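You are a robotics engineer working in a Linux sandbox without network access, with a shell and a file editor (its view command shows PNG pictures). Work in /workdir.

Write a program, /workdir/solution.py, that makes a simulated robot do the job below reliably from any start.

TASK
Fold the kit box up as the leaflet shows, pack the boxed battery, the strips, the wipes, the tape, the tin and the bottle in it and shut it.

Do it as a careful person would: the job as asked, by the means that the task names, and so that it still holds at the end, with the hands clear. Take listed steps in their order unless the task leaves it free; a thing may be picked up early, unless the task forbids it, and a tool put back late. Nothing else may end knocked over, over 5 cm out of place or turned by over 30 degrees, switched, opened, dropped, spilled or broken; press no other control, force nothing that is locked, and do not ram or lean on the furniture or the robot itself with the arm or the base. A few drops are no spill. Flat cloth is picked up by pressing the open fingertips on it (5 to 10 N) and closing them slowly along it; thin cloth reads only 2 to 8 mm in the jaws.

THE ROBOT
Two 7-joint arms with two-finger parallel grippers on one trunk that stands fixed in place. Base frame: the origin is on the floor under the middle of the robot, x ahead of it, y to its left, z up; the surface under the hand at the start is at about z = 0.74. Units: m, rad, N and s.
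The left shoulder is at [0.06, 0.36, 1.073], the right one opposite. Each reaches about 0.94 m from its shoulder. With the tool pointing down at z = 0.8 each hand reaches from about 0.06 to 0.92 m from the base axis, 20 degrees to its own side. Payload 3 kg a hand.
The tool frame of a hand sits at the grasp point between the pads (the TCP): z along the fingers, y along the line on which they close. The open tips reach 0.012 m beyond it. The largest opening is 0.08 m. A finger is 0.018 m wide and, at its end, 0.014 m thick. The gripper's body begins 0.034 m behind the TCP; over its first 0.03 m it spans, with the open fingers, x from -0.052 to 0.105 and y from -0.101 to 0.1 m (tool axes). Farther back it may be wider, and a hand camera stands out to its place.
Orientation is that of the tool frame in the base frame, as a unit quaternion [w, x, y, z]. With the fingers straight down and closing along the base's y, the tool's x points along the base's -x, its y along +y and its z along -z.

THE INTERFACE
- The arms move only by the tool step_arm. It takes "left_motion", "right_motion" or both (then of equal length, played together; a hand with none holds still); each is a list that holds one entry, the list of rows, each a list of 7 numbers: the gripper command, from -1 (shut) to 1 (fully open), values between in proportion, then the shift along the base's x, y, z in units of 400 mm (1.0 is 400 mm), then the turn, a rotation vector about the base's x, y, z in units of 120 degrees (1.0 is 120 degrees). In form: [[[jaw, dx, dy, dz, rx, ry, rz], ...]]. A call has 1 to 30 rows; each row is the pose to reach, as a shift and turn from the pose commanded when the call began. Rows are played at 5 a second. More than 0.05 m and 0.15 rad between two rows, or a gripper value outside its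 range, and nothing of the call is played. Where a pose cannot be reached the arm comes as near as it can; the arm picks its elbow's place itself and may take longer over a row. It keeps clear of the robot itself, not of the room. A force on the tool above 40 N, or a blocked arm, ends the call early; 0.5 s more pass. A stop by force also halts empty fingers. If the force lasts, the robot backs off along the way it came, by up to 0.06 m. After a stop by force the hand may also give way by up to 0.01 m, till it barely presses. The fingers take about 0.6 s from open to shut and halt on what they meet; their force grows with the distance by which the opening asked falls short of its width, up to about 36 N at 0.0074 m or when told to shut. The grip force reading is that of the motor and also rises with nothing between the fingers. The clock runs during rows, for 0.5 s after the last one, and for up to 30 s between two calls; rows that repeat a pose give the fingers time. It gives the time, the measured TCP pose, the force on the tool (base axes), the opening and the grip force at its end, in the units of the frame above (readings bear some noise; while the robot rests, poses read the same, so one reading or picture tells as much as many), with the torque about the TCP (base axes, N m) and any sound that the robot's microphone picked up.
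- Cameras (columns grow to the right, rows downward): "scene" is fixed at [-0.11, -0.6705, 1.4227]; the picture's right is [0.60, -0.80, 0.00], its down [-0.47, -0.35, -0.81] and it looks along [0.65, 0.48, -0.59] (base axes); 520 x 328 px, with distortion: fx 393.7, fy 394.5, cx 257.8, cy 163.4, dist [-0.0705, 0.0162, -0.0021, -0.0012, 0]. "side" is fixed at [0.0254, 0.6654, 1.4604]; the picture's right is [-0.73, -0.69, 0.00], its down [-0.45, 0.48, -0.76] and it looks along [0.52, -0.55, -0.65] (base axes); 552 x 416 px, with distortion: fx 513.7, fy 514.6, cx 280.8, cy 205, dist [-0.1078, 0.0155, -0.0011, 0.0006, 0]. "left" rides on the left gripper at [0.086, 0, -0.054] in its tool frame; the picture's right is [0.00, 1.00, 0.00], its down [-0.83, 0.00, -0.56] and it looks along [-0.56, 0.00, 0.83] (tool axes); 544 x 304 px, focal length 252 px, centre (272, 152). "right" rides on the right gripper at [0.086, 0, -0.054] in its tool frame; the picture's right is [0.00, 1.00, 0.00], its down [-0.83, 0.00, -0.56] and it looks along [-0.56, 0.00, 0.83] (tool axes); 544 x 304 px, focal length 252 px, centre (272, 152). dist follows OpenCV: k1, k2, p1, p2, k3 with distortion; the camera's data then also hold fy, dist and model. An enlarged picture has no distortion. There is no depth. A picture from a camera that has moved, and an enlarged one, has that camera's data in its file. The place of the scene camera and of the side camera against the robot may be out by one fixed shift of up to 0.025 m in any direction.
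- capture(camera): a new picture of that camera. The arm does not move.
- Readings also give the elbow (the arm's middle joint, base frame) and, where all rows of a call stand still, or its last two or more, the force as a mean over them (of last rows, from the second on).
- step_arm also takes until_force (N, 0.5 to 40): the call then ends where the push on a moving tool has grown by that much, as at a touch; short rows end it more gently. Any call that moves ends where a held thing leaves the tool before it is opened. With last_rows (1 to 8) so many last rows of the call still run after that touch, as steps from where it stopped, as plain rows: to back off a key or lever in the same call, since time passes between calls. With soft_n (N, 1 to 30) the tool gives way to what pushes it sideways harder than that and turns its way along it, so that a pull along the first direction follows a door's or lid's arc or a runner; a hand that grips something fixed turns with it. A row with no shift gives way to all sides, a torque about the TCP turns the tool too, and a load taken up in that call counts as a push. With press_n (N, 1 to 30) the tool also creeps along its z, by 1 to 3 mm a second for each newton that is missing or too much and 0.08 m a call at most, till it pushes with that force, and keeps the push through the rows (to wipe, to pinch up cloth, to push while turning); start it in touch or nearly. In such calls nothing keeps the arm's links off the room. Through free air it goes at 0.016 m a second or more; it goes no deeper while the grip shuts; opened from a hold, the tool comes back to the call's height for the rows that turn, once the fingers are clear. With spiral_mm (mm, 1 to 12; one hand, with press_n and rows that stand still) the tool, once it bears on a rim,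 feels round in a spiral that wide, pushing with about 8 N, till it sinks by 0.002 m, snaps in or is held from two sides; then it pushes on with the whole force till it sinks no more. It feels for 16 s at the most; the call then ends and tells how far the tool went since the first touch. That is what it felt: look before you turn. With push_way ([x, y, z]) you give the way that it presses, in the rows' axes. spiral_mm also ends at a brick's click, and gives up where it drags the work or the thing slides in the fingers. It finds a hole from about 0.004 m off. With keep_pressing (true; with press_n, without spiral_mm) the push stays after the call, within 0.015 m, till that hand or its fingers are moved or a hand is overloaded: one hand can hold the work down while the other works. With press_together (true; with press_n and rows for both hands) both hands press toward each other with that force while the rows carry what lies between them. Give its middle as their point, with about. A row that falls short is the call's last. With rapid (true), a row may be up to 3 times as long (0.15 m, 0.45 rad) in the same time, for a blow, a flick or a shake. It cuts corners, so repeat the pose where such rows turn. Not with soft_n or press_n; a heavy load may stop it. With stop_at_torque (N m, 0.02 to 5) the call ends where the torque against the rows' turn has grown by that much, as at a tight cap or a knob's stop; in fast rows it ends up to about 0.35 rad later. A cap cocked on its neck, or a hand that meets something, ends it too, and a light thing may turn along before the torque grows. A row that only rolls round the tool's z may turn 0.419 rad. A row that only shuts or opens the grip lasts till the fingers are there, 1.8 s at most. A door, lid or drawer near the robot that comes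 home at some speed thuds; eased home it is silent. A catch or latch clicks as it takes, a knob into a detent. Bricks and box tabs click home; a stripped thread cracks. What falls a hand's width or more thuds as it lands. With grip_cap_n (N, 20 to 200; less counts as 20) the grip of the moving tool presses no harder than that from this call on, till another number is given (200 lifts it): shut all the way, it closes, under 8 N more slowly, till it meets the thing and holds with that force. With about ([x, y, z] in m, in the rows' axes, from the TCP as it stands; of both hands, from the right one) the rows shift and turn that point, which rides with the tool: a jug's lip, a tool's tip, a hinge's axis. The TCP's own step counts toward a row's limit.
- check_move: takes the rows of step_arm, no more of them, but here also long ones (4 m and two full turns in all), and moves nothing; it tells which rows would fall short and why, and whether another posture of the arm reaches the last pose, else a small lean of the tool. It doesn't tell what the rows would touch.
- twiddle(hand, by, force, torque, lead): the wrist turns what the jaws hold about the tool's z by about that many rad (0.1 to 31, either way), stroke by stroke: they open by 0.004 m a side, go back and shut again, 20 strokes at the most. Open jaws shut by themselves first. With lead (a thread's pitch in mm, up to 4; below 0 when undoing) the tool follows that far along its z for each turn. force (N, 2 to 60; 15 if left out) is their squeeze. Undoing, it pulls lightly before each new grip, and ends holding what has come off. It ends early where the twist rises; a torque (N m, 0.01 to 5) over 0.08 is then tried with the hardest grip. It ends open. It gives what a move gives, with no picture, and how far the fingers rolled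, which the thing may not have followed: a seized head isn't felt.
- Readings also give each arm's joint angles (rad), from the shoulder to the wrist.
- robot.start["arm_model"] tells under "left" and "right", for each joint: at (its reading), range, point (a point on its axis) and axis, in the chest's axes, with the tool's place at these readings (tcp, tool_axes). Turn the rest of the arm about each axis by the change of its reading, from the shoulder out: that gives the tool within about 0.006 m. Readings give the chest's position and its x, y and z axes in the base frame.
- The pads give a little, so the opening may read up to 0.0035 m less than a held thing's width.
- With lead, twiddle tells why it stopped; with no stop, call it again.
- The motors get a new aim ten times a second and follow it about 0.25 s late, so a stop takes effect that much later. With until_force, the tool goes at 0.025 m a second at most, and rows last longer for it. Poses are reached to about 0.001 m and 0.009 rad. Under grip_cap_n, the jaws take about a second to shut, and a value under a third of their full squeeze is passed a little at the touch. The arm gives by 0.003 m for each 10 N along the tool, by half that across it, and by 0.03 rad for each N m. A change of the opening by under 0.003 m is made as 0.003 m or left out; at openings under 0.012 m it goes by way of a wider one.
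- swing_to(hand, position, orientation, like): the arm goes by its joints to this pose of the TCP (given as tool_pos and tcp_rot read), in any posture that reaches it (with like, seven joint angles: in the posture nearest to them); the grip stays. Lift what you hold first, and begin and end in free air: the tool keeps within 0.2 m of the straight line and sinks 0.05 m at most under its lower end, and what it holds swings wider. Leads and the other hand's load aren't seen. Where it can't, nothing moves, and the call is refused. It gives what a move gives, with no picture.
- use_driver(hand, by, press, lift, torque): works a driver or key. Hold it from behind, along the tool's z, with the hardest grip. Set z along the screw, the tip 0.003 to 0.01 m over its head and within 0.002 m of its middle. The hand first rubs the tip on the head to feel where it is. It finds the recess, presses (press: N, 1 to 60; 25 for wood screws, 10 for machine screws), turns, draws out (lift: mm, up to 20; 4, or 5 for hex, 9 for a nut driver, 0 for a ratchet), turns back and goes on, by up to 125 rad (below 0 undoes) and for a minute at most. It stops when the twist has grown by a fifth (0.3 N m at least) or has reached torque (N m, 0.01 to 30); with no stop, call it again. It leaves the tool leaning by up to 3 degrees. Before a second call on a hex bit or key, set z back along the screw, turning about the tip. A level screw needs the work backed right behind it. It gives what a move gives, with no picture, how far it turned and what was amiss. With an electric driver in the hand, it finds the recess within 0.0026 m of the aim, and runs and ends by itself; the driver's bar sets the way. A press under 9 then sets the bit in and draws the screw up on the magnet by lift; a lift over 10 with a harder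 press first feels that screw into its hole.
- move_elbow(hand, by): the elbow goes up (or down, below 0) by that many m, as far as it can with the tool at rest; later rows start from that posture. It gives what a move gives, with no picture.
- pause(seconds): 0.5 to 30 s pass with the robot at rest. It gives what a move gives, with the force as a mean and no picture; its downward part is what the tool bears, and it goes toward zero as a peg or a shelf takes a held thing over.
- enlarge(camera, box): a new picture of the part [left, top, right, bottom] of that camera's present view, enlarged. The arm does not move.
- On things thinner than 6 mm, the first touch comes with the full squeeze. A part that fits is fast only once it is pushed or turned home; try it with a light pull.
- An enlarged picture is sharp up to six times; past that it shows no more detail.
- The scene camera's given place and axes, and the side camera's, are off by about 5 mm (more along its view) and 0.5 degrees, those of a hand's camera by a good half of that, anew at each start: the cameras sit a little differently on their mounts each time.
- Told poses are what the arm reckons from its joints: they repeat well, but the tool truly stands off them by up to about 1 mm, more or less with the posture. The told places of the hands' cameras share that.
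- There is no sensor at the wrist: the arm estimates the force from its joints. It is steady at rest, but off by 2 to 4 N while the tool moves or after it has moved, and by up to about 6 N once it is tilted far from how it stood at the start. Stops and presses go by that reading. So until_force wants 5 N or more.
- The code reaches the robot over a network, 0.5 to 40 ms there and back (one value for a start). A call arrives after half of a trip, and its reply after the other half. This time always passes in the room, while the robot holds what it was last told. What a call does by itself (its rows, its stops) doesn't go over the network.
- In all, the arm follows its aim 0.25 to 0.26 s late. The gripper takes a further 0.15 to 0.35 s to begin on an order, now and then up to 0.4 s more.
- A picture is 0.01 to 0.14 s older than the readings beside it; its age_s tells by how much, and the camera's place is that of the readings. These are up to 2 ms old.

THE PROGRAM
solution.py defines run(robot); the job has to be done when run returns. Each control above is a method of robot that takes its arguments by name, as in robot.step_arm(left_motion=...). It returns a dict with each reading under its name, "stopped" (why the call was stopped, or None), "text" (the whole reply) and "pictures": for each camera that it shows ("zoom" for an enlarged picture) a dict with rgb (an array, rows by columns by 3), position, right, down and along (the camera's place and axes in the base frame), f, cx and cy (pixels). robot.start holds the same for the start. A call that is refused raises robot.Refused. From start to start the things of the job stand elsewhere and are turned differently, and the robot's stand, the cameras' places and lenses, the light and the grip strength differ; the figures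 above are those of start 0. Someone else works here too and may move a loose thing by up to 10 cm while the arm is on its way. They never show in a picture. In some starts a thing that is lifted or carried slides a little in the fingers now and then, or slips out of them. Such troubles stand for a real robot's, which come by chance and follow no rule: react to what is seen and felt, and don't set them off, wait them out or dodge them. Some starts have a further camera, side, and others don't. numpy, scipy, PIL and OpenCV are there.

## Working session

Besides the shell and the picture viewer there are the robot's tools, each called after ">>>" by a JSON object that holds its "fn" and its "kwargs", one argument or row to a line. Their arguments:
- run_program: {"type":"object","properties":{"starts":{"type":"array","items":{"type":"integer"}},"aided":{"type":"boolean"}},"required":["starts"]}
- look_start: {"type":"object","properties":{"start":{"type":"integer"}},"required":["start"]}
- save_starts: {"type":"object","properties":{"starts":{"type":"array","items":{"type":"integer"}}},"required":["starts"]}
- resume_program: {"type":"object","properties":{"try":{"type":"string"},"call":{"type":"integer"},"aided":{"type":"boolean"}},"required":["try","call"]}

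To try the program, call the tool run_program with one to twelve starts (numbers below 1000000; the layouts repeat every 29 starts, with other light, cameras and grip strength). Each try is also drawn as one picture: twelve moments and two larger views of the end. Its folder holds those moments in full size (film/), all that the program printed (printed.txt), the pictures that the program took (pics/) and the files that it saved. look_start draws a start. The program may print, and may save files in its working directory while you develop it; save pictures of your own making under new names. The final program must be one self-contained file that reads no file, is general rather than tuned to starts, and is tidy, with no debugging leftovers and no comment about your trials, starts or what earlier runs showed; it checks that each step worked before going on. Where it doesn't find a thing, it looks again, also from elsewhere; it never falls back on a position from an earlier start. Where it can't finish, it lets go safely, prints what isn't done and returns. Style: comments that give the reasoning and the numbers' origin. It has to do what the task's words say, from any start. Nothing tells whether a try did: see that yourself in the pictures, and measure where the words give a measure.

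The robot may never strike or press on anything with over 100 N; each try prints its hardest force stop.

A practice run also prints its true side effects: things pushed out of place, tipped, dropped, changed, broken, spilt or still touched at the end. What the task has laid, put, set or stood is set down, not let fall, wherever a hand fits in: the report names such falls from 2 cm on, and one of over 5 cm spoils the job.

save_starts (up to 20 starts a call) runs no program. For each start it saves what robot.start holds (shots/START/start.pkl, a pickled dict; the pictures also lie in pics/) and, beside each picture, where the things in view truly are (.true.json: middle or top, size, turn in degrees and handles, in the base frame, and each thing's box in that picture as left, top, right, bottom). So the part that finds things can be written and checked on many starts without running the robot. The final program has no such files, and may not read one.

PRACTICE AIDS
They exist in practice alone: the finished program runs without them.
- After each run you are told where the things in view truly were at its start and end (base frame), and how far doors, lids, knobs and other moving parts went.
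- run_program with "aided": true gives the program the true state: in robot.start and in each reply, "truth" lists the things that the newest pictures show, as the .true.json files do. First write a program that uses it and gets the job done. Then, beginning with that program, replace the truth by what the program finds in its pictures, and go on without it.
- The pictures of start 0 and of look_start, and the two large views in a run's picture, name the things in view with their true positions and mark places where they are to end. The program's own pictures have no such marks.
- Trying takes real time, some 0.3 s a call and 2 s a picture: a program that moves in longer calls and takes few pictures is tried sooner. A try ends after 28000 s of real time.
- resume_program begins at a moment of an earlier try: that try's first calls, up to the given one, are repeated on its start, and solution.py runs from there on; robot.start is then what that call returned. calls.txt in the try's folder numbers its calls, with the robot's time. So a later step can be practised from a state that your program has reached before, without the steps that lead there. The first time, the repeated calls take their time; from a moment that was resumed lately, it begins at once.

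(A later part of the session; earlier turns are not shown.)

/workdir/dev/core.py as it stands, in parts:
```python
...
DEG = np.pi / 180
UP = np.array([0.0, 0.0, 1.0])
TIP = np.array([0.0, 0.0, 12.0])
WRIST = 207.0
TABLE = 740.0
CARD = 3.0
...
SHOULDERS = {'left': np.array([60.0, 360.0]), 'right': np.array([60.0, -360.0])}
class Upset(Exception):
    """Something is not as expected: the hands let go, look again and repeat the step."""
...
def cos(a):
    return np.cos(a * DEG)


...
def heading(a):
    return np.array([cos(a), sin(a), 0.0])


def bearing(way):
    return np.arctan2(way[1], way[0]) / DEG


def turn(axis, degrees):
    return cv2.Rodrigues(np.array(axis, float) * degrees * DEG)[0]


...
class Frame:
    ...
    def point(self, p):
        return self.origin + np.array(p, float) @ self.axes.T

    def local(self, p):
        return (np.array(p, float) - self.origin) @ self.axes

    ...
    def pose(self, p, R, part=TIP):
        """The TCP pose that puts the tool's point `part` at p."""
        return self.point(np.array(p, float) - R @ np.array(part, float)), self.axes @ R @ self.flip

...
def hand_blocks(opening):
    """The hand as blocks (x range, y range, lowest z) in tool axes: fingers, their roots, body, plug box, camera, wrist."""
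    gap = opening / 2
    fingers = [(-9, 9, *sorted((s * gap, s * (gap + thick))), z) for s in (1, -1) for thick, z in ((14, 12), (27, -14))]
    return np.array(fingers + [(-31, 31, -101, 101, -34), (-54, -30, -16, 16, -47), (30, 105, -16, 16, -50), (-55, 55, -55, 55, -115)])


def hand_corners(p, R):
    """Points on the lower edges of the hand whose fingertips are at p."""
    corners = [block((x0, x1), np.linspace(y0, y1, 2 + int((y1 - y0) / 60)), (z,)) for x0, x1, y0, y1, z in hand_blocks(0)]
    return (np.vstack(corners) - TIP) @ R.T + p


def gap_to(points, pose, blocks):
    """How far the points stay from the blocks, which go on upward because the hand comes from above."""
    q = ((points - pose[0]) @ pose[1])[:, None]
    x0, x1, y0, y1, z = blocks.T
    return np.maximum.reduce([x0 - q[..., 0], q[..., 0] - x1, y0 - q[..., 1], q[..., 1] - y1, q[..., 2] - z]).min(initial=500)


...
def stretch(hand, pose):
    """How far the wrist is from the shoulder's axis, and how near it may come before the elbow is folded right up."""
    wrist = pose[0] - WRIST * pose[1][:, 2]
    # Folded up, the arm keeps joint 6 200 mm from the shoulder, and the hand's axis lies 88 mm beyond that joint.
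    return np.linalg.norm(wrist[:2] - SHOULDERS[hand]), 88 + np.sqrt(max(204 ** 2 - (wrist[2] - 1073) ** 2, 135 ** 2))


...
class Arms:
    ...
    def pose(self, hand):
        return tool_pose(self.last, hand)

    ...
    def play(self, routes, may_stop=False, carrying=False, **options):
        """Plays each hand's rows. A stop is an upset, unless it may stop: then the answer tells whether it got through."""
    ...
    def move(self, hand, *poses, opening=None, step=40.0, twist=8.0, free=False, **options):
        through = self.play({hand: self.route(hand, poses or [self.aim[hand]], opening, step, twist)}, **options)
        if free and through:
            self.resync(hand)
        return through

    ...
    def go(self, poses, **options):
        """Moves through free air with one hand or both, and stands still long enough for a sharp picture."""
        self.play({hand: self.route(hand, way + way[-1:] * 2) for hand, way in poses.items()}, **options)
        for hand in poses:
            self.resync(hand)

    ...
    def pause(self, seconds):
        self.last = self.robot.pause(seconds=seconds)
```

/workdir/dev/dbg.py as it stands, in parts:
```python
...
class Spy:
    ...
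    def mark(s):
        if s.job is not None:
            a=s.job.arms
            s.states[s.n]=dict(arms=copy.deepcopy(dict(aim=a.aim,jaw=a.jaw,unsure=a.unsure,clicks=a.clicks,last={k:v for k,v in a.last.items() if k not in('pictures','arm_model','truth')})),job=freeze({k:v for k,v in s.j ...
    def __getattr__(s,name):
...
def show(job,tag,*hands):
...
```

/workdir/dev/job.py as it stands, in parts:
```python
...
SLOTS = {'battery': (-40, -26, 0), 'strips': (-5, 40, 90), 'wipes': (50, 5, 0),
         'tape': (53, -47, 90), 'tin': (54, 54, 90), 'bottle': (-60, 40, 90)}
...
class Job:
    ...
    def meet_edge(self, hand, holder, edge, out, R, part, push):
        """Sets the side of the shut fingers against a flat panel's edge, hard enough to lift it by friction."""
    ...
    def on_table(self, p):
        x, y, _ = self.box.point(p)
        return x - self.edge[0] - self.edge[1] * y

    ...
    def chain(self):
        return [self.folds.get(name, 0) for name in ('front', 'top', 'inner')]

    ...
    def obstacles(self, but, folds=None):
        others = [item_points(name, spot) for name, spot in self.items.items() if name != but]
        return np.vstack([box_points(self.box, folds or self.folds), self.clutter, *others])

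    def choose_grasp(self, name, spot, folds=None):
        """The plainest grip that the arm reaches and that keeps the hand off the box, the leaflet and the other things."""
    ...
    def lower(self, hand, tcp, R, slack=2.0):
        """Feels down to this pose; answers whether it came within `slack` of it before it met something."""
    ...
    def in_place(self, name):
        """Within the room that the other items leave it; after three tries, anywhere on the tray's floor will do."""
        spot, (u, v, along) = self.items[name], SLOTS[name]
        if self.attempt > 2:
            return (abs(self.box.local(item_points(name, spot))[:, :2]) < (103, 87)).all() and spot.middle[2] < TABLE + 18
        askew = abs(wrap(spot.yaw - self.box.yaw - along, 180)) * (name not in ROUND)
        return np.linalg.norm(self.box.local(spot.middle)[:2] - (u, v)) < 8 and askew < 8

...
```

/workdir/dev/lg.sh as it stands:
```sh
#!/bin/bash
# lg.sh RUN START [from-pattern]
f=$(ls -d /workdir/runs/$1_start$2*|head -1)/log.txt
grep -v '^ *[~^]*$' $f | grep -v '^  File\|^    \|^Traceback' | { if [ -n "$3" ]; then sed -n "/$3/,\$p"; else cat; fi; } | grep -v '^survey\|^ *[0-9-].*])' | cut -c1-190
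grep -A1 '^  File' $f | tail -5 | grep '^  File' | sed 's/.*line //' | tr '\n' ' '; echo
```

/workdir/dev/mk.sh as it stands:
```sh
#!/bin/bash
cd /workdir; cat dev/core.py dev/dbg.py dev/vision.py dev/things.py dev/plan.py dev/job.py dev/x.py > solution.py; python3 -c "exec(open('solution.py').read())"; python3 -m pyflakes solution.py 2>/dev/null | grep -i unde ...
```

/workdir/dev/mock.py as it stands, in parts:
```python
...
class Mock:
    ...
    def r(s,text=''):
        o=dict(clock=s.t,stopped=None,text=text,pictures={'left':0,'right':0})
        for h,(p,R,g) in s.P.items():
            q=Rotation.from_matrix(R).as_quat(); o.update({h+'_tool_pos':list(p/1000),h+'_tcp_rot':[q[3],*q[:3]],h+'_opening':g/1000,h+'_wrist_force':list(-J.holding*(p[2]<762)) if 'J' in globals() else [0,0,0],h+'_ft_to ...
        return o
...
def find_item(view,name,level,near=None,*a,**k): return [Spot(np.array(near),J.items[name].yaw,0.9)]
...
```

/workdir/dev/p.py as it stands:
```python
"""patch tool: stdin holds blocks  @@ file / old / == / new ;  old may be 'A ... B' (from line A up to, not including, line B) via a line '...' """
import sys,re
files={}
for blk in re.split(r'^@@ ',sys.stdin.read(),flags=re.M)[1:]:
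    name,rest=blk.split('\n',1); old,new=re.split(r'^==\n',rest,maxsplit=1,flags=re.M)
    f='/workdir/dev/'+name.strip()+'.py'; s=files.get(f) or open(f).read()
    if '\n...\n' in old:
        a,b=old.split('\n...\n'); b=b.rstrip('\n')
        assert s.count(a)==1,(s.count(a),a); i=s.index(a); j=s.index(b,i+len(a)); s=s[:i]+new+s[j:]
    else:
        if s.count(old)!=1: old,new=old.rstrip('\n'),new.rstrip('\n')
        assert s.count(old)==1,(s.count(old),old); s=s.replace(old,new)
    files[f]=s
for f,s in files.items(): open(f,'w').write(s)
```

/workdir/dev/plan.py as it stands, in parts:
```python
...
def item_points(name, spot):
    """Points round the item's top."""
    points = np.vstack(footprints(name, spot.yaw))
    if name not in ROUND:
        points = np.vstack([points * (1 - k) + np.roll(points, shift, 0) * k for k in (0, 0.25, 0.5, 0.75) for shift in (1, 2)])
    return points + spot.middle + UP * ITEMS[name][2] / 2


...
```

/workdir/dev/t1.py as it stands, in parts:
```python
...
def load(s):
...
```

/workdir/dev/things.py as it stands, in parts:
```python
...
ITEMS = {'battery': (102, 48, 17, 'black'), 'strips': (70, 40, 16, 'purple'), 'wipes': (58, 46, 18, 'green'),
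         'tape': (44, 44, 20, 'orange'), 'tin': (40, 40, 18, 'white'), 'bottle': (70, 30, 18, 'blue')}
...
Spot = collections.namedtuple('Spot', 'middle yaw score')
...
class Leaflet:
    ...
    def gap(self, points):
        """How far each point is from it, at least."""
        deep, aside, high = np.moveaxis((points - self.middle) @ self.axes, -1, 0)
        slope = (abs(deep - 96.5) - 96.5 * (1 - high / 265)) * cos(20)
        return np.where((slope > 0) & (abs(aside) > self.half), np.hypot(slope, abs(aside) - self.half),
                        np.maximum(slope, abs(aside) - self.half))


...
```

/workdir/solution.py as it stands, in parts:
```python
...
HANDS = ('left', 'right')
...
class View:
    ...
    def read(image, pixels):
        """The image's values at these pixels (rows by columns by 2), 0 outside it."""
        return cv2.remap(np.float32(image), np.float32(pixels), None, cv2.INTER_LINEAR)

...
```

```bash
cd /workdir && python3 - <<'E'
import pickle
exec(open('solution.py').read())
for run,a,b in(('074_start302',338,347),('074_start302',419,428)):
    S=pickle.load(open(f'runs/{run}/states.pkl','rb'))
    for n in range(a,b):
        l=S[n]['arms']['last']; print(n,round(l['clock'],1),[(np.round(np.array(l[h+'_tool_pos'])*1000).tolist(),round(l[h+'_opening']*1000,1),round(l[h+'_finger_force'])) for h in HANDS],(l['stopped'] or '')[:50])
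E
bash dev/lg.sh 068 94 | grep -B3 -A8 'left the tool' | tail -20 | cut -c1-170; grep -l "carr\|slip" runs/06*/log.txt; grep -h "in hand" runs/06[2-8]*/log.txt runs/074*/log.txt | sort | cut -c1-80
```

```text
338 633.8 [([440.0, 412.0, 758.0], 47.7, 16), ([380.0, -399.0, 1030.0], 0.0, 26)] 
339 634.7 [([440.0, 412.0, 779.0], 47.7, 16), ([380.0, -399.0, 1030.0], 0.0, 25)] 
340 636.5 [([462.0, 322.0, 824.0], 32.6, 0), ([380.0, -400.0, 1030.0], 0.0, 26)] stopped in row 5 (left hand): the held thing left 
341 638.4 [([440.0, 413.0, 824.0], 0.0, 33), ([380.0, -400.0, 1030.0], 0.0, 26)] 
342 641.6 [([440.0, 413.0, 769.0], 0.0, 33), ([380.0, -400.0, 1030.0], 0.0, 25)] stopped in row 14 (left hand): the force on the to
343 642.6 [([440.0, 413.0, 769.0], 0.0, 33), ([380.0, -400.0, 1030.0], 0.0, 26)] stopped in row 2 (left hand): the force on the too
344 643.5 [([440.0, 413.0, 769.0], 0.0, 33), ([380.0, -400.0, 1030.0], 0.0, 25)] stopped in row 2 (left hand): the force on the too
345 645.0 [([440.0, 412.0, 799.0], 0.0, 34), ([380.0, -399.0, 1030.0], 0.0, 25)] 
346 646.5 [([440.0, 412.0, 799.0], 0.0, 33), ([380.0, -399.0, 1060.0], 0.0, 25)] 
419 756.5 [([380.0, 400.0, 1030.0], 50.7, 0), ([488.0, -509.0, 759.0], 43.3, 17)] 
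420 757.4 [([380.0, 400.0, 1030.0], 50.7, 0), ([488.0, -509.0, 778.0], 43.3, 17)] 
421 760.5 [([380.0, 400.0, 1030.0], 50.7, 0), ([459.0, -242.0, 959.0], 31.4, 0)] stopped in row 13 (right hand): the held thing lef
422 763.4 [([380.0, 400.0, 1030.0], 50.7, 0), ([487.0, -509.0, 824.0], 0.0, 0)] 
423 766.5 [([380.0, 400.0, 1030.0], 50.7, 0), ([488.0, -509.0, 759.0], 0.0, 0)] 
424 768.0 [([380.0, 400.0, 1030.0], 50.7, 0), ([489.0, -509.0, 789.0], 0.0, 0)] 
425 769.5 [([380.0, 400.0, 1060.0], 50.7, 0), ([489.0, -509.0, 789.0], 0.0, 0)] 
426 773.1 [([372.0, 234.0, 1012.0], 0.0, 8), ([368.0, -142.0, 1008.0], 0.0, 0)] 
427 774.2 [([372.0, 234.0, 1012.0], 0.0, 8), ([357.0, -106.0, 1012.0], 0.0, 0)] 
grasp bottle [ 508. -309.  749.] 119 cost 0.5 right 119 52.0 True
  seen bottle [(0.92, [-0.6, 2.7, 0.0], 1)] ([47.0, -245.0, 9.0], 0)
#474 gripped: t=866 r(47.2,-241.9,6.8) F(-2,-0,3) op29.6 
   #476 STOP stopped in row 4 (right hand): the held thing left the tool; the commanded pose is now the measured one
!!!! UPSET Upset('stopped in row 4 (right hand): the held thing left the tool; the commanded pose is now the measured one ['pack', 'set_down', 'travel', 'go', 'play']
==== bottle #476 t=869
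#482 inspect share 0.98 +-0.5 moved [-0.2, 0.7],-0.1 err [-0.3, 0.7],-0.0 top=88/91 inner=92/88 front=88/89 near wing=96/88
plan [567. -67.] -3 [] -9.5
grasp bottle [ 482. -290.  749.] 132 cost 0.4 right 132 52.0 True
  seen bottle [(0.93, [-0.7, 2.5, 0.0], -1)] ([74.0, -229.0, 9.0], 0)
#491 gripped: t=887 r(74.3,-226.2,7.0) F(-1,1,3) op29.6 
#496 check share 0.81 +-1.0 moved [1.1, -0.0],-0.2 err [0.8, 0.6],-0.2
in hand bottle []
in hand battery [(0.55, [-0.5, 1.6, 0.0], -2)]
in hand battery [(0.57, [-0.1, 0.7, 0.0], -1)]
in hand battery [(0.57, [-1.3, -1.1, 0.0], 0)]
in hand battery [(0.58, [-2.9, -0.8, 0.0], 1)]
in hand battery [(0.6, [0.2, 2.1, 0.0], 0)]
in hand battery [(0.62, [-2.9, 0.4, 0.0], 1)]
in hand battery []
in hand battery []
in hand battery []
in hand battery []
in hand battery []
in hand bottle []
in hand bottle []
in hand bottle []
in hand bottle []
in hand bottle []
in hand bottle []
in hand bottle []
in hand bottle []
in hand bottle []
in hand bottle []
in hand bottle []
in hand bottle []
in hand strips [(0.57, [0.3, -0.0, 0.0], 0)]
in hand strips [(0.6, [-1.7, 0.1, 0.0], 1)]
in hand strips [(0.61, [0.3, -0.3, 0.0], 1)]
in hand strips [(0.61, [3.5, -3.6, 0.0], 1)]
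in hand strips [(0.62, [-1.2, 0.0, 0.0], 0)]
in hand strips [(0.62, [1.4, 0.7, 0.0], 0)]
in hand strips [(0.65, [-1.4, -0.3, 0.0], 0)]
in hand strips [(0.67, [-0.4, -1.4, 0.0], 0)]
in hand strips [(0.67, [-0.9, -0.8, 0.0], 0)]
in hand strips [(0.68, [-2.3, -0.9, 0.0], 0)]
in hand strips [(0.7, [1.2, -0.2, 0.0], 1)]
in hand strips [(0.71, [-0.8, -1.0, 0.0], 0)]
in hand tape [(0.59, [-1.8, 0.5, 0.0], -89)]
in hand tape [(0.59, [3.2, -1.5, 0.0], -87)]
in hand tape [(0.62, [-2.3, -0.8, 0.0], -89)]
in hand tape [(0.64, [-0.4, -0.9, 0.0], -85)]
in hand tape [(0.65, [2.6, -1.2, 0.0], 89)]
in hand tape [(0.66, [3.2, -1.1, 0.0], 86)]
in hand tape [(0.67, [-0.1, -0.4, 0.0], -87)]
in hand tape [(0.67, [3.4, -1.8, 0.0], 89)]
in hand tape [(0.68, [0.4, -0.1, 0.0], 0)]
in hand tape [(0.68, [1.3, -0.5, 0.0], 80)]
in hand tape [(0.69, [3.7, -0.5, 0.0], -88)]
in hand tape [(0.7, [-0.3, 0.2, 0.0], 0)]
in hand tape [(0.7, [-1.2, 0.2, 0.0], 0)]
in hand tin []
in hand tin []
in hand tin []
in hand tin []
in hand tin []
in hand tin []
in hand tin []
in hand tin []
in hand tin []
in hand tin []
in hand tin []
in hand tin []
in hand wipes [(0.54, [-0.9, 0.3, 0.0], 2)]
in hand wipes [(0.57, [-0.2, 0.4, 0.0], -2)]
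in hand wipes [(0.57, [-1.0, -0.7, 0.0], -1)]
in hand wipes [(0.59, [-0.1, 0.8, 0.0], 0)]
in hand wipes [(0.64, [-0.7, -0.6, 0.0], -90)]
in hand wipes [(0.65, [6.6, 2.7, 0.0], -1)]
in hand wipes [(0.66, [0.6, -1.5, 0.0], 0)]
in hand wipes [(0.67, [0.9, 0.9, 0.0], 0)]
in hand wipes [(0.68, [-0.1, -0.7, 0.0], 0)]
in hand wipes [(0.68, [-0.3, -0.2, 0.0], 1)]
in hand wipes [(0.7, [0.1, 0.8, 0.0], -1)]
in hand wipes [(0.7, [1.1, 1.2, 0.0], -1)]
in hand wipes [(0.7, [1.6, -0.6, 0.0], 3)]
in hand wipes [(0.71, [-0.3, 2.2, 0.0], -1)]
in hand wipes [(0.71, [-1.5, 2.0, 0.0], -2)]
in hand wipes []
in hand wipes []
```

```bash
cd /workdir && cat runs/0[5-7]*/log.txt | grep -o '(row [0-9]*: [^;]*;' | sed 's/row [0-9]*: //' | sort | uniq -c | sort -rn; cat runs/0[5-7]*/log.txt | grep -o 'STOP.*' | sed 's/row [0-9]*//; s/(.* hand)//' | cut -c1-90 | sort | uniq -c | sort -rn
```

```text
     64 (the arm would meet the other arm;
     40 (joint 7 at its end (1 is at the shoulder);
     37 (joint 2, 7 at its end (1 is at the shoulder);
     21 (joint 4 at its end (1 is at the shoulder);
      9 (the arm is stretched;
      4 (joint 3, 7 at its end (1 is at the shoulder);
      4 (joint 2, 4 at its end (1 is at the shoulder);
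      2 (the arm would meet the robot's body;
     25 STOP stopped in  : the force on the tool passed its limit at 40 N (the readings are from a
     17 STOP stopped in  : the held thing left the tool; the commanded pose is now the measured on
      6 STOP stopped in  : the force on the tool passed its limit at 42 N (the readings are from a
      4 STOP stopped in  : the arm was blocked (hand on something outside); the commanded pose is 
      3 STOP stopped in  : the force on the tool passed its limit at 54 N (the readings are from a
      2 STOP stopped in  : the force on the tool passed its limit at 57 N (the readings are from a
      2 STOP stopped in  : the force on the tool passed its limit at 50 N (the readings are from a
      1 STOP stopped in  : the force on the tool passed its limit at 53 N (the readings are from a
      1 STOP stopped in  : the force on the tool passed its limit at 52 N (the readings are from a
      1 STOP stopped in  : the force on the tool passed its limit at 49 N (the readings are from a
      1 STOP stopped in  : the force on the tool passed its limit at 46 N (the readings are from a
      1 STOP stopped in  : the force on the tool passed its limit at 43 N (the readings are from a
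```

```bash
cd /workdir && python3 dev/p.py <<'E'
@@ core
def eased(hand, p, R):
...
def robot_parts
==
def eased(hand, p, R, margin):
    """The pose, leaning away from the shoulder about the fingertips if it is too near for the arm."""
    reach, least = stretch(hand, (p, R))
    lean = turn(heading(bearing(p[:2] - SHOULDERS[hand]) + 90), np.clip(least + margin - reach, 0, 110) / (WRIST + TIP[2]) / DEG)
    return p + R @ TIP - lean @ R @ TIP, lean @ R


@@ core
        self.unsure, self.clicks = set(), 0
==
        self.unsure, self.clicks, self.cramped = set(), 0, 0
@@ core
    def route(self, hand, poses, opening=None, step=40.0, twist=8.0):
==
    def holds(self, hand):
        """Fingers that have lost their load read no force until they meet."""
        return self.opening(hand) > 10 and self.last[hand + '_finger_force'] > 6

    def route(self, hand, poses, opening=None, step=40.0, twist=8.0, margin=0):
@@ core
                way = [eased(hand, p0 + (p - p0) * k, turn(UP, roll * k) @ turn(tilt, k) @ R0) for k in np.arange(n + 1) / n]
                if all(np.trace(a[1].T @ b[1]) > 1 + 2 * cos(8.4) for a, b in zip(way, way[1:])):
                    break
            rows += [(*pose, jaw) for pose in way[1:]]
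            p0, R0 = p, R
==
                way = [eased(hand, p0 + (p - p0) * k, turn(UP, roll * k) @ turn(tilt, k) @ R0, margin + self.cramped) for k in np.arange(n + 1) / n]
                if all(np.trace(a[1].T @ b[1]) > 1 + 2 * cos(8.4) for a, b in zip(way, way[1:])):
                    break
            # The first lean for a greater margin takes a row of its own.
            leans = np.trace(way[0][1].T @ (rows[-1][1] if rows else R0)) < 1 + 2 * cos(0.1)
            rows += [(*pose, jaw) for pose in way[1 - leans:]]
            p0, R0 = p, R
@@ core
            for hand, rows in routes.items():
                p, R, self.jaw[hand] = rows[end - 1]
==
            if re.search(r'4[\d, ]* at its end', self.last['text']):
                # The elbow is folded right up, in a posture that needs more room than most.
                self.cramped = min(self.cramped + 10, 40)
            for hand, rows in routes.items():
                p, R, self.jaw[hand] = rows[end - 1]
@@ core
        self.play({hand: self.route(hand, way + way[-1:] * 2) for hand, way in poses.items()}, **options)
==
        self.play({hand: self.route(hand, way + way[-1:] * 2, margin=20) for hand, way in poses.items()}, **options)
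@@ job
        # At first the edge lies at the very fingertip and soon slips off. After a first, low lift it meets the finger higher up.
...
    def roll_front
==
        self.meet_edge(hand, self.B, np.array([0, -194.3, 0]), -90, R, part, 12)
        # A steady push would buckle the 105 mm chain. Bowed by a few mm, it keeps up 10 N by its own spring.
        p = self.tip(hand, part)[0]
        arms.move(hand, *[at(p + [0, 105 - np.sqrt(105 ** 2 - h * h) + np.interp(h, (3, 40, 73), (0, 3, 5)), h], R, part)
                          for h in [1, 2, 3, 4, 6, 8, *range(10, 74, 3)]])
        show(self, 'lifted', hand)  # DEV
        arms.pause(3)
        p = self.tip(hand, part)[0]
        arms.move(hand, at(p + [0, -4, 8], R, part), at([0, -235, p[2] + 8], R, part), step=20, free=True, may_stop=True)

@@ job
    def travel(self, hand, p, R, opening=None):
...
    def park
==
    def travel(self, hand, p, R, opening=None):
        """Brings the fingertips to p, everywhere as low as is clear: what slips then doesn't fall far."""
        arms, name, (q, Q) = self.arms, self.held.get(hand), self.arms.aim[hand]
        q, points, opening = q + Q @ TIP, self.obstacles(name), arms.jaw[hand] if opening is None else opening
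        blocks = np.vstack([hand_blocks(opening if name else 80)] + [(-55, 55, -36, 36, 22)] * bool(name))
        corners, line = np.array([q, p]), self.box.local(np.linspace(q, p, 30))
        if name and self.folds.get('back', 0) > 10 and (abs(line[:, :2] - (0, 200)) < (130, 80)).all(1).any():
            # Down the middle of the raised lid, a thing that slips slides between the ears into the tray.
            corners = np.array([q, *[self.box.point([0, np.clip(v, 100, 300), 0]) for v in line[[0, -1], 1]], p])
        gone = np.r_[0, np.cumsum(np.linalg.norm(np.diff(corners[:, :2], axis=0), axis=1) + 1e-6)]
        turns = [Q] + [row[1] for row in arms.route(hand, [(p - R @ TIP, R)], step=25 * np.linalg.norm(p - q) / gone[-1] + 1)]
        tips = np.column_stack([np.interp(np.linspace(0, gone[-1], len(turns)), gone, along) for along in corners.T])
        for tip, T in zip(tips, turns):
            for tip[2] in TABLE + np.arange(45 if name else 70, 330, 8):
                if gap_to(points, (tip - T @ TIP, T), blocks) > 8 and self.leaflet.gap(hand_corners(tip, T)).min() > 8:
                    break
        # Each row also clears what its neighbours have to, and the way rises and falls by 30 mm a row at most.
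        tips[[0, -1], 2] = np.maximum(tips[[0, -1], 2], (q[2] - 30, p[2]))
        apart = abs(np.subtract.outer(*[np.arange(len(tips))] * 2))
        tips[:, 2] = (tips[:, 2] - 30 * np.maximum(apart - 1, 0)).max(1)
        arms.go({hand: [(tip - T @ TIP, T, opening) for tip, T in zip([*tips, p], [*turns, R])]}, carrying=bool(name))

@@ job
    def find_items(self, views, names, radius=np.inf):
...
    def loose
==
    def find_items(self, views, names, radius=np.inf):
        """Notes where the pictures show these items; answers with those that they don't show."""
        missing = []
        for name in names:
            def possible(p):
                near = name not in self.items or np.linalg.norm(p - self.items[name].middle) < radius
                # Only in the box may a thing lie above the table's level.
                return near and self.on_table(self.box.local(p)) > -10 and self.leaflet.gap(p) > 10 and (
                    p[2] < TABLE + 12 or (abs(self.box.local(p)[:2] - (0, 90)) < (115, 190)).all())
            spot = agree(views, name, TABLE + np.arange(0, 70 if name in self.dropped else 1, 5), possible)
            if spot:
                low = TABLE + ITEMS[name][2] / 2 + CARD * (abs(self.box.local(spot.middle)[:2]) < (106, 89)).all()
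                self.items[name] = spot._replace(middle=np.r_[spot.middle[:2], max(spot.middle[2], low)])
            else:
                missing.append(name)
        return missing

@@ things
def agree(views, name, level, possible):
...
# ---------------------------------------------------------------- the room
==
def agree(views, name, levels, possible):
    """Where the pictures agree that the item lies: on a wrong level it shifts from view to view, as look-alikes do."""
    best = (-1, None)
    for level in levels:
        spots = [(spot, view) for view in views for spot in find_item(view, name, level) if spot.score > 0.45 and possible(spot.middle)]
        for spot, _ in spots:
            group = [(other, view) for other, view in spots if np.linalg.norm(other.middle - spot.middle) < 14]
            weight = sum(other.score - 0.55 - np.linalg.norm(other.middle - spot.middle) / 150 for other, _ in group) - 0.05 * (level > TABLE)
            if weight > best[0] and any(other.score > 0.7 for other, _ in group):
                best = weight, max(group, key=lambda g: g[0].score - np.linalg.norm(g[0].middle - g[1].place) / 2000)[0]
    return best[1]


@@ job
        self.folds, self.items, self.held, self.done = {}, {}, {}, []
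==
        self.folds, self.items, self.held, self.dropped, self.done = {}, {}, {}, set(), []
@@ job
            spots = [s for s in find_item(view, name, spot.middle[2] - height / 2, spot.middle, 130) if s.score > 0.62]
==
            spots = find_item(view, name, spot.middle[2] - height / 2, spot.middle, 130)
            spots = [s for s in spots if s.score > (0.5 if name in self.dropped else 0.62)]
@@ job
        if not -6 < arms.opening(hand) - grasp.width < 3:
            raise Upset(f'the {name} slipped from the fingers')
==
        if not arms.holds(hand):
            raise Upset(f'the {name} slipped from the fingers')
@@ job
        if not self.lower(hand, tcp, R, 10):
...
        self.items[name] = Spot(
==
        # If its place is taken again and again, the item goes on top of what lies there: the box has room for two layers.
        if not self.lower(hand, tcp, R, 24 if self.attempt > 2 else 10):
            raise Upset(f'the {name} met something on its way down')
        show(self, 'set', hand)  # DEV
        short = UP * max(arms.pose(hand)[0][2] - tcp[2], 0)
        middle, tcp = middle + short * (short[2] > 10), tcp + short
        arms.move(hand, opening=min(grasp.width + spare, 80))
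        del self.held[hand]
        self.dropped.discard(name)
@@ job
        """Within the room that the other items leave it; after three tries, anywhere on the tray's floor will do."""
...
        askew = abs
==
        """Within the room that the other items leave it; after three tries, anywhere clear of the wings and the flap will do."""
        spot, (u, v, along) = self.items[name], SLOTS[name]
        if self.attempt > 2:
            return (abs(self.box.local(item_points(name, spot)) - (0, 4, 0)) < (99, 82, 48)).all()
@@ job
        if self.in_place(name):
            return
        if not self.choose_grasp(name, self.items[name]).plain:
==
        # What has fallen into the box is taken up again and set down.
        if self.in_place(name) and (name not in self.dropped or self.attempt > 3):
            return
        if not self.choose_grasp(name, self.items[name]).plain:
@@ job
        spots = [s for s in find_item(view, name, TABLE + CARD, middle, 20) if s.score > 0.55]
==
        spots = [s for s in find_item(view, name, self.items[name].middle[2] - ITEMS[name][2] / 2, middle, 20) if s.score > 0.55]
@@ job
            if name and arms.opening(hand) > 10:
==
            if name and arms.holds(hand):
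@@ job
            elif name:
                del self.items[name]
            if arms.jaw[hand] < arms.opening(hand) - 0.7:
==
            elif name:
                del self.items[name]
                self.dropped.add(name)
            if arms.jaw[hand] < arms.opening(hand) - 0.7:
@@ job
                self.misses = []
            except
==
                self.misses, self.arms.cramped = [], 0
@@ job
                self.misses, self.arms.cramped = [], 0
 (Upset, self.robot.Refused, ValueError) as why:
==
                self.misses, self.arms.cramped = [], 0
            except (Upset, self.robot.Refused, ValueError) as why:
E
grep -n "cramped = \[\], 0" -A2 dev/job.py; grep -n "agree(" dev/*.py | grep -v "job_v\|^dev/things"
```

```text
dev/job.py:100:            spot = agree(views, name, TABLE, possible)
dev/t4.py:10:            sp=agree(views,n,740,lambda p:p[0]>e[0] and L.gap(p)>10)
dev/t7.py:8:    items={n:agree(views,n,740,lambda p:p[0]>e[0] and L.gap(p)>10) for n in ITEMS}Traceback (most recent call last):
  File "/workdir/dev/p.py", line 12, in <module>
    assert s.count(old)==1,(s.count(old),old); s=s.replace(old,new)
           ^^^^^^^^^^^^^^^
AssertionError: (0, '                self.misses, self.arms.cramped = [], 0\n (Upset, self.robot.Refused, ValueError) as why:')
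```

```bash
cd /workdir && cat dev/p.py; grep -n "cramped" dev/core.py dev/job.py
```

```text
"""patch tool: stdin holds blocks  @@ file / old / == / new ;  old may be 'A ... B' (from line A up to, not including, line B) via a line '...' """
import sys,re
files={}
for blk in re.split(r'^@@ ',sys.stdin.read(),flags=re.M)[1:]:
    name,rest=blk.split('\n',1); old,new=re.split(r'^==\n',rest,maxsplit=1,flags=re.M)
    f='/workdir/dev/'+name.strip()+'.py'; s=files.get(f) or open(f).read()
    if '\n...\n' in old:
        a,b=old.split('\n...\n'); b=b.rstrip('\n')
        assert s.count(a)==1,(s.count(a),a); i=s.index(a); j=s.index(b,i+len(a)); s=s[:i]+new+s[j:]
    else:
        if s.count(old)!=1: old,new=old.rstrip('\n'),new.rstrip('\n')
        assert s.count(old)==1,(s.count(old),old); s=s.replace(old,new)
    files[f]=s
for f,s in files.items(): open(f,'w').write(s)
```

```bash
cd /workdir && sed -i "s|^for blk in re.split(r'^@@ ',sys.stdin.read(),flags=re.M)|txt=sys.stdin.read(); open('/tmp/last.patch','w').write(txt)\nfor blk in re.split(r'^@@ ',txt,flags=re.M)|" dev/p.py && python3 dev/p.py <<'E'
@@ core
def eased(hand, p, R):
...
def robot_parts
==
def eased(hand, p, R, margin):
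    """The pose, leaning away from the shoulder about the fingertips if it is too near for the arm."""
    reach, least = stretch(hand, (p, R))
    lean = turn(heading(bearing(p[:2] - SHOULDERS[hand]) + 90), np.clip(least + margin - reach, 0, 110) / (WRIST + TIP[2]) / DEG)
    return p + R @ TIP - lean @ R @ TIP, lean @ R


@@ core
        self.unsure, self.clicks = set(), 0
==
        self.unsure, self.clicks, self.cramped = set(), 0, 0
@@ core
    def route(self, hand, poses, opening=None, step=40.0, twist=8.0):
==
    def holds(self, hand):
        """Fingers that have lost their load read no force until they meet."""
        return self.opening(hand) > 10 and self.last[hand + '_finger_force'] > 6

    def route(self, hand, poses, opening=None, step=40.0, twist=8.0, margin=0):
@@ core
                way = [eased(hand, p0 + (p - p0) * k, turn(UP, roll * k) @ turn(tilt, k) @ R0) for k in np.arange(n + 1) / n]
                if all(np.trace(a[1].T @ b[1]) > 1 + 2 * cos(8.4) for a, b in zip(way, way[1:])):
                    break
            rows += [(*pose, jaw) for pose in way[1:]]
            p0, R0 = p, R
==
                way = [eased(hand, p0 + (p - p0) * k, turn(UP, roll * k) @ turn(tilt, k) @ R0, margin + self.cramped) for k in np.arange(n + 1) / n]
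                if all(np.trace(a[1].T @ b[1]) > 1 + 2 * cos(8.4) for a, b in zip(way, way[1:])):
                    break
            # The first lean for a greater margin takes rows of its own.
            first = Rotation.from_matrix(way[0][1] @ R0.T).as_rotvec() / DEG * (not rows)
            m = int(np.linalg.norm(first) / 8 + 0.99)
            rows += [(p0 + (way[0][0] - p0) * k, turn(first, k) @ R0, jaw) for k in np.arange(1, m + 1) / max(m, 1)]
            rows += [(*pose, jaw) for pose in way[1:]]
            p0, R0 = p, R
@@ core
            for hand, rows in routes.items():
                p, R, self.jaw[hand] = rows[end - 1]
==
            if re.search(r'4[\d, ]* at its end', self.last['text']):
                # The elbow is folded right up, in a posture that needs more room than most.
                self.cramped = min(self.cramped + 10, 40)
            for hand, rows in routes.items():
                p, R, self.jaw[hand] = rows[end - 1]
@@ core
        self.play({hand: self.route(hand, way + way[-1:] * 2) for hand, way in poses.items()}, **options)
==
        self.play({hand: self.route(hand, way + way[-1:] * 2, margin=20) for hand, way in poses.items()}, **options)
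@@ job
        # At first the edge lies at the very fingertip and soon slips off. After a first, low lift it meets the finger higher up.
...
    def roll_front
==
        self.meet_edge(hand, self.B, np.array([0, -194.3, 0]), -90, R, part, 12)
        # A steady push would buckle the 105 mm chain. Bowed by a few mm, it keeps up 10 N by its own spring.
        p = self.tip(hand, part)[0]
        arms.move(hand, *[at(p + [0, 105 - np.sqrt(105 ** 2 - h * h) + np.interp(h, (3, 40, 73), (0, 3, 5)), h], R, part)
                          for h in [1, 2, 3, 4, 6, 8, *range(10, 74, 3)]])
        show(self, 'lifted', hand)  # DEV
        arms.pause(3)
        p = self.tip(hand, part)[0]
        arms.move(hand, at(p + [0, -4, 8], R, part), at([0, -235, p[2] + 8], R, part), step=20, free=True, may_stop=True)

@@ job
    def travel(self, hand, p, R, opening=None):
...
    def park
==
    def travel(self, hand, p, R, opening=None):
        """Brings the fingertips to p, everywhere as low as is clear: what slips then doesn't fall far."""
        arms, name, (q, Q) = self.arms, self.held.get(hand), self.arms.aim[hand]
        q, points, opening = q + Q @ TIP, self.obstacles(name), arms.jaw[hand] if opening is None else opening
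        blocks = np.vstack([hand_blocks(arms.opening(hand) if name else 80)] + [(-55, 55, -36, 36, 22)] * bool(name))
        corners, line = np.array([q, p]), self.box.local(np.linspace(q, p, 30))
        if name and self.folds.get('back', 0) > 10 and (abs(line[:, :2] - (0, 200)) < (130, 80)).all(1).any():
            # Down the middle of the raised lid, a thing that slips slides between the ears into the tray.
            corners = np.array([q, *[self.box.point([0, np.clip(v, 100, 300), 0]) for v in line[[0, -1], 1]], p])
        gone = np.r_[0, np.cumsum(np.linalg.norm(np.diff(corners[:, :2], axis=0), axis=1) + 1e-6)]
        turns = [Q] + [row[1] for row in arms.route(hand, [(p - R @ TIP, R)], step=25 * np.linalg.norm(p - q) / gone[-1] + 1)]
        tips = np.column_stack([np.interp(np.linspace(0, gone[-1], len(turns)), gone, along) for along in corners.T])
        for tip, T in zip(tips, turns):
            for tip[2] in TABLE + np.arange(45 if name else 70, 330, 8):
                if gap_to(points, (tip - T @ TIP, T), blocks) > 8 and self.leaflet.gap(hand_corners(tip, T)).min() > 8:
                    break
        # Each row also clears what its neighbours have to, and the way rises and falls by 30 mm a row at most.
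        tips[[0, -1], 2] = np.maximum(tips[[0, -1], 2], (q[2] - 30, p[2]))
        apart = abs(np.subtract.outer(*[np.arange(len(tips))] * 2))
        tips[:, 2] = (tips[:, 2] - 30 * np.maximum(apart - 1, 0)).max(1)
        arms.go({hand: [(tip - T @ TIP, T, opening) for tip, T in zip([*tips, p], [*turns, R])]}, carrying=bool(name))

@@ job
    def find_items(self, views, names, radius=np.inf):
...
    def loose
==
    def find_items(self, views, names, radius=np.inf):
        """Notes where the pictures show these items; answers with those that they don't show."""
        missing = []
        for name in names:
            def possible(p):
                near = name not in self.items or np.linalg.norm(p - self.items[name].middle) < radius
                # Only in the box may a thing lie above the table's level.
                borne = p[2] < TABLE + 12 or (abs(self.box.local(p)[:2] - (0, 90)) < (115, 190)).all()
                return near and borne and self.on_table(self.box.local(p)) > -10 and self.leaflet.gap(p) > 10
            spot = agree(views, name, TABLE + np.arange(0, 70 if name in self.dropped else 1, 5), possible)
            if spot:
                low = TABLE + ITEMS[name][2] / 2 + CARD * (abs(self.box.local(spot.middle)[:2]) < (106, 89)).all()
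                self.items[name] = spot._replace(middle=np.r_[spot.middle[:2], max(spot.middle[2], low)])
            else:
                missing.append(name)
        return missing

@@ things
def agree(views, name, level, possible):
...
# ---------------------------------------------------------------- the room
==
def agree(views, name, levels, possible):
    """Where the pictures agree that the item lies: on a wrong level it shifts from view to view, as look-alikes do."""
    best = (-1, None)
    for level in levels:
        spots = [(spot, view) for view in views for spot in find_item(view, name, level) if spot.score > 0.45 and possible(spot.middle)]
        for spot, _ in spots:
            group = [(other, view) for other, view in spots if np.linalg.norm(other.middle - spot.middle) < 14]
            weight = sum(other.score - 0.55 - np.linalg.norm(other.middle - spot.middle) / 150 for other, _ in group) - 0.05 * (level > TABLE)
            if weight > best[0] and any(other.score > 0.7 for other, _ in group):
                best = weight, max(group, key=lambda g: g[0].score - np.linalg.norm(g[0].middle - g[1].place) / 2000)[0]
    return best[1]


@@ job
        self.folds, self.items, self.held, self.done = {}, {}, {}, []
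==
        self.folds, self.items, self.held, self.dropped, self.done = {}, {}, {}, set(), []
@@ job
            spots = [s for s in find_item(view, name, spot.middle[2] - height / 2, spot.middle, 130) if s.score > 0.62]
==
            spots = find_item(view, name, spot.middle[2] - height / 2, spot.middle, 130)
            spots = [s for s in spots if s.score > (0.5 if name in self.dropped else 0.62)]
@@ job
        if not -6 < arms.opening(hand) - grasp.width < 3:
            raise Upset(f'the {name} slipped from the fingers')
==
        if not arms.holds(hand):
            raise Upset(f'the {name} slipped from the fingers')
@@ job
        if not self.lower(hand, tcp, R, 10):
...
        self.items[name] = Spot(
==
        # If its place is taken again and again, the item goes on top of what lies there: the box has room for two layers.
        if not self.lower(hand, tcp, R, 24 if self.attempt > 2 else 10):
            raise Upset(f'the {name} met something on its way down')
        show(self, 'set', hand)  # DEV
        short = UP * max(arms.pose(hand)[0][2] - tcp[2], 0)
        middle, tcp = middle + short * (short[2] > 10), tcp + short
        arms.move(hand, opening=min(grasp.width + spare, 80))
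        del self.held[hand]
        self.dropped.discard(name)
@@ job
        """Within the room that the other items leave it; after three tries, anywhere on the tray's floor will do."""
...
        askew = abs
==
        """Within the room that the other items leave it; after three tries, anywhere clear of the wings and the flap will do."""
        spot, (u, v, along) = self.items[name], SLOTS[name]
        if self.attempt > 2:
            return (abs(self.box.local(item_points(name, spot)) - (0, 4, 0)) < (99, 82, 48)).all()
@@ job
        if self.in_place(name):
            return
        if not self.choose_grasp(name, self.items[name]).plain:
==
        # What has fallen into the box is taken up again and set down.
        if self.in_place(name) and (name not in self.dropped or self.attempt > 3):
            return
        if not self.choose_grasp(name, self.items[name]).plain:
@@ job
        spots = [s for s in find_item(view, name, TABLE + CARD, middle, 20) if s.score > 0.55]
==
        spots = [s for s in find_item(view, name, self.items[name].middle[2] - ITEMS[name][2] / 2, middle, 20) if s.score > 0.55]
@@ job
            if name and arms.opening(hand) > 10:
==
            if name and arms.holds(hand):
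@@ job
            elif name:
                del self.items[name]
            if arms.jaw[hand] < arms.opening(hand) - 0.7:
==
            elif name:
                del self.items[name]
                self.dropped.add(name)
            if arms.jaw[hand] < arms.opening(hand) - 0.7:
@@ job
                self.misses = []
            except (Upset, self.robot.Refused, ValueError) as why:
==
                self.misses, self.arms.cramped = [], 0
            except (Upset, self.robot.Refused, ValueError) as why:
E
sed -i "s/h+'_opening':g\/1000,/h+'_opening':g\/1000,h+'_finger_force':16,/" dev/mock.py; sed -i "s/unsure=a.unsure,clicks=a.clicks,/unsure=a.unsure,clicks=a.clicks,cramped=a.cramped,/" dev/dbg.py; bash dev/mk.sh; (python3 dev/mock.py $(seq 0 2 28) & python3 dev/mock.py $(seq 1 2 28); wait) 2>&1 | cut -c1-200
```

```text
04:19:11
1 done 20 of 20 t=752 calls 358 cpu 6
3 done 20 of 20 t=758 calls 357 cpu 6
5 done 20 of 20 t=755 calls 358 cpu 6
7 done 20 of 20 t=772 calls 371 cpu 6
9 done 20 of 20 t=754 calls 358 cpu 6
11 done 20 of 20 t=741 calls 351 cpu 6
13 done 20 of 20 t=772 calls 370 cpu 6
15 done 20 of 20 t=754 calls 358 cpu 6
17 done 20 of 20 t=778 calls 370 cpu 6
19 done 20 of 20 t=771 calls 368 cpu 6
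21 done 20 of 20 t=762 calls 359 cpu 6
23 done 20 of 20 t=754 calls 358 cpu 6
25 done 20 of 20 t=771 calls 369 cpu 6
27 done 20 of 20 t=754 calls 358 cpu 6
0 done 20 of 20 t=783 calls 372 cpu 6
2 done 20 of 20 t=784 calls 371 cpu 7
4 done 20 of 20 t=778 calls 370 cpu 6
6 done 20 of 20 t=769 calls 368 cpu 6
8 done 20 of 20 t=757 calls 359 cpu 6
10 done 20 of 20 t=837 calls 399 cpu 8
12 done 20 of 20 t=773 calls 369 cpu 6
14 done 20 of 20 t=754 calls 357 cpu 6
16 done 20 of 20 t=769 calls 367 cpu 6
18 done 20 of 20 t=766 calls 368 cpu 7
20 done 20 of 20 t=752 calls 358 cpu 6
22 done 20 of 20 t=818 calls 393 cpu 7
24 done 20 of 20 t=796 calls 384 cpu 7
26 done 20 of 20 t=777 calls 370 cpu 6
28 done 20 of 20 t=773 calls 369 cpu 6
```

```bash
cd /workdir; ls; ls dev; wc -l dev/core.py dev/vision.py dev/things.py dev/plan.py dev/job.py solution.py; cat dev/mk.sh; cat dev/xw.py
```

```text
dev
pics
runs
shots
solution.py
start0
tmp
allmock.sh
chunks.py
cm.py
core.py
core_v1.py
data.py
dbg.py
ears.py
f1.py
j1.py
job.py
job_v1.py
job_v2a.py
job_v2b.py
l.sh
last.sh
layouts.py
lg.sh
lib0.py
mk.sh
mock.py
mont.py
ortho.py
overview.py
p.py
packopt.py
packopt2.py
piv.py
plan.py
sv.py
t1.py
t10.py
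t11.py
t12.py
t13.py
t14.py
t15.py
t16.py
t17.py
t18.py
t19.py
t2.py
t20.py
t3.py
t4.py
t5.py
t6.py
t7.py
t8.py
t9.py
things.py
tl.py
tt.py
vision.py
x.py
x1.py
x2.py
x3.py
x4.py
x5.py
x6.py
x7.py
xc.py
xc2.py
xw.py
   260 dev/core.py
   255 dev/vision.py
   165 dev/things.py
   127 dev/plan.py
   975 dev/job.py
  1901 solution.py
  3683 total
#!/bin/bash
cd /workdir; cat dev/core.py dev/dbg.py dev/vision.py dev/things.py dev/plan.py dev/job.py dev/x.py > solution.py; python3 -c "exec(open('solution.py').read())"; python3 -m pyflakes solution.py 2>/dev/null | grep -i undefined; date +%T
def body(j):
    j.work()
def run(robot): harness(robot,body)
```

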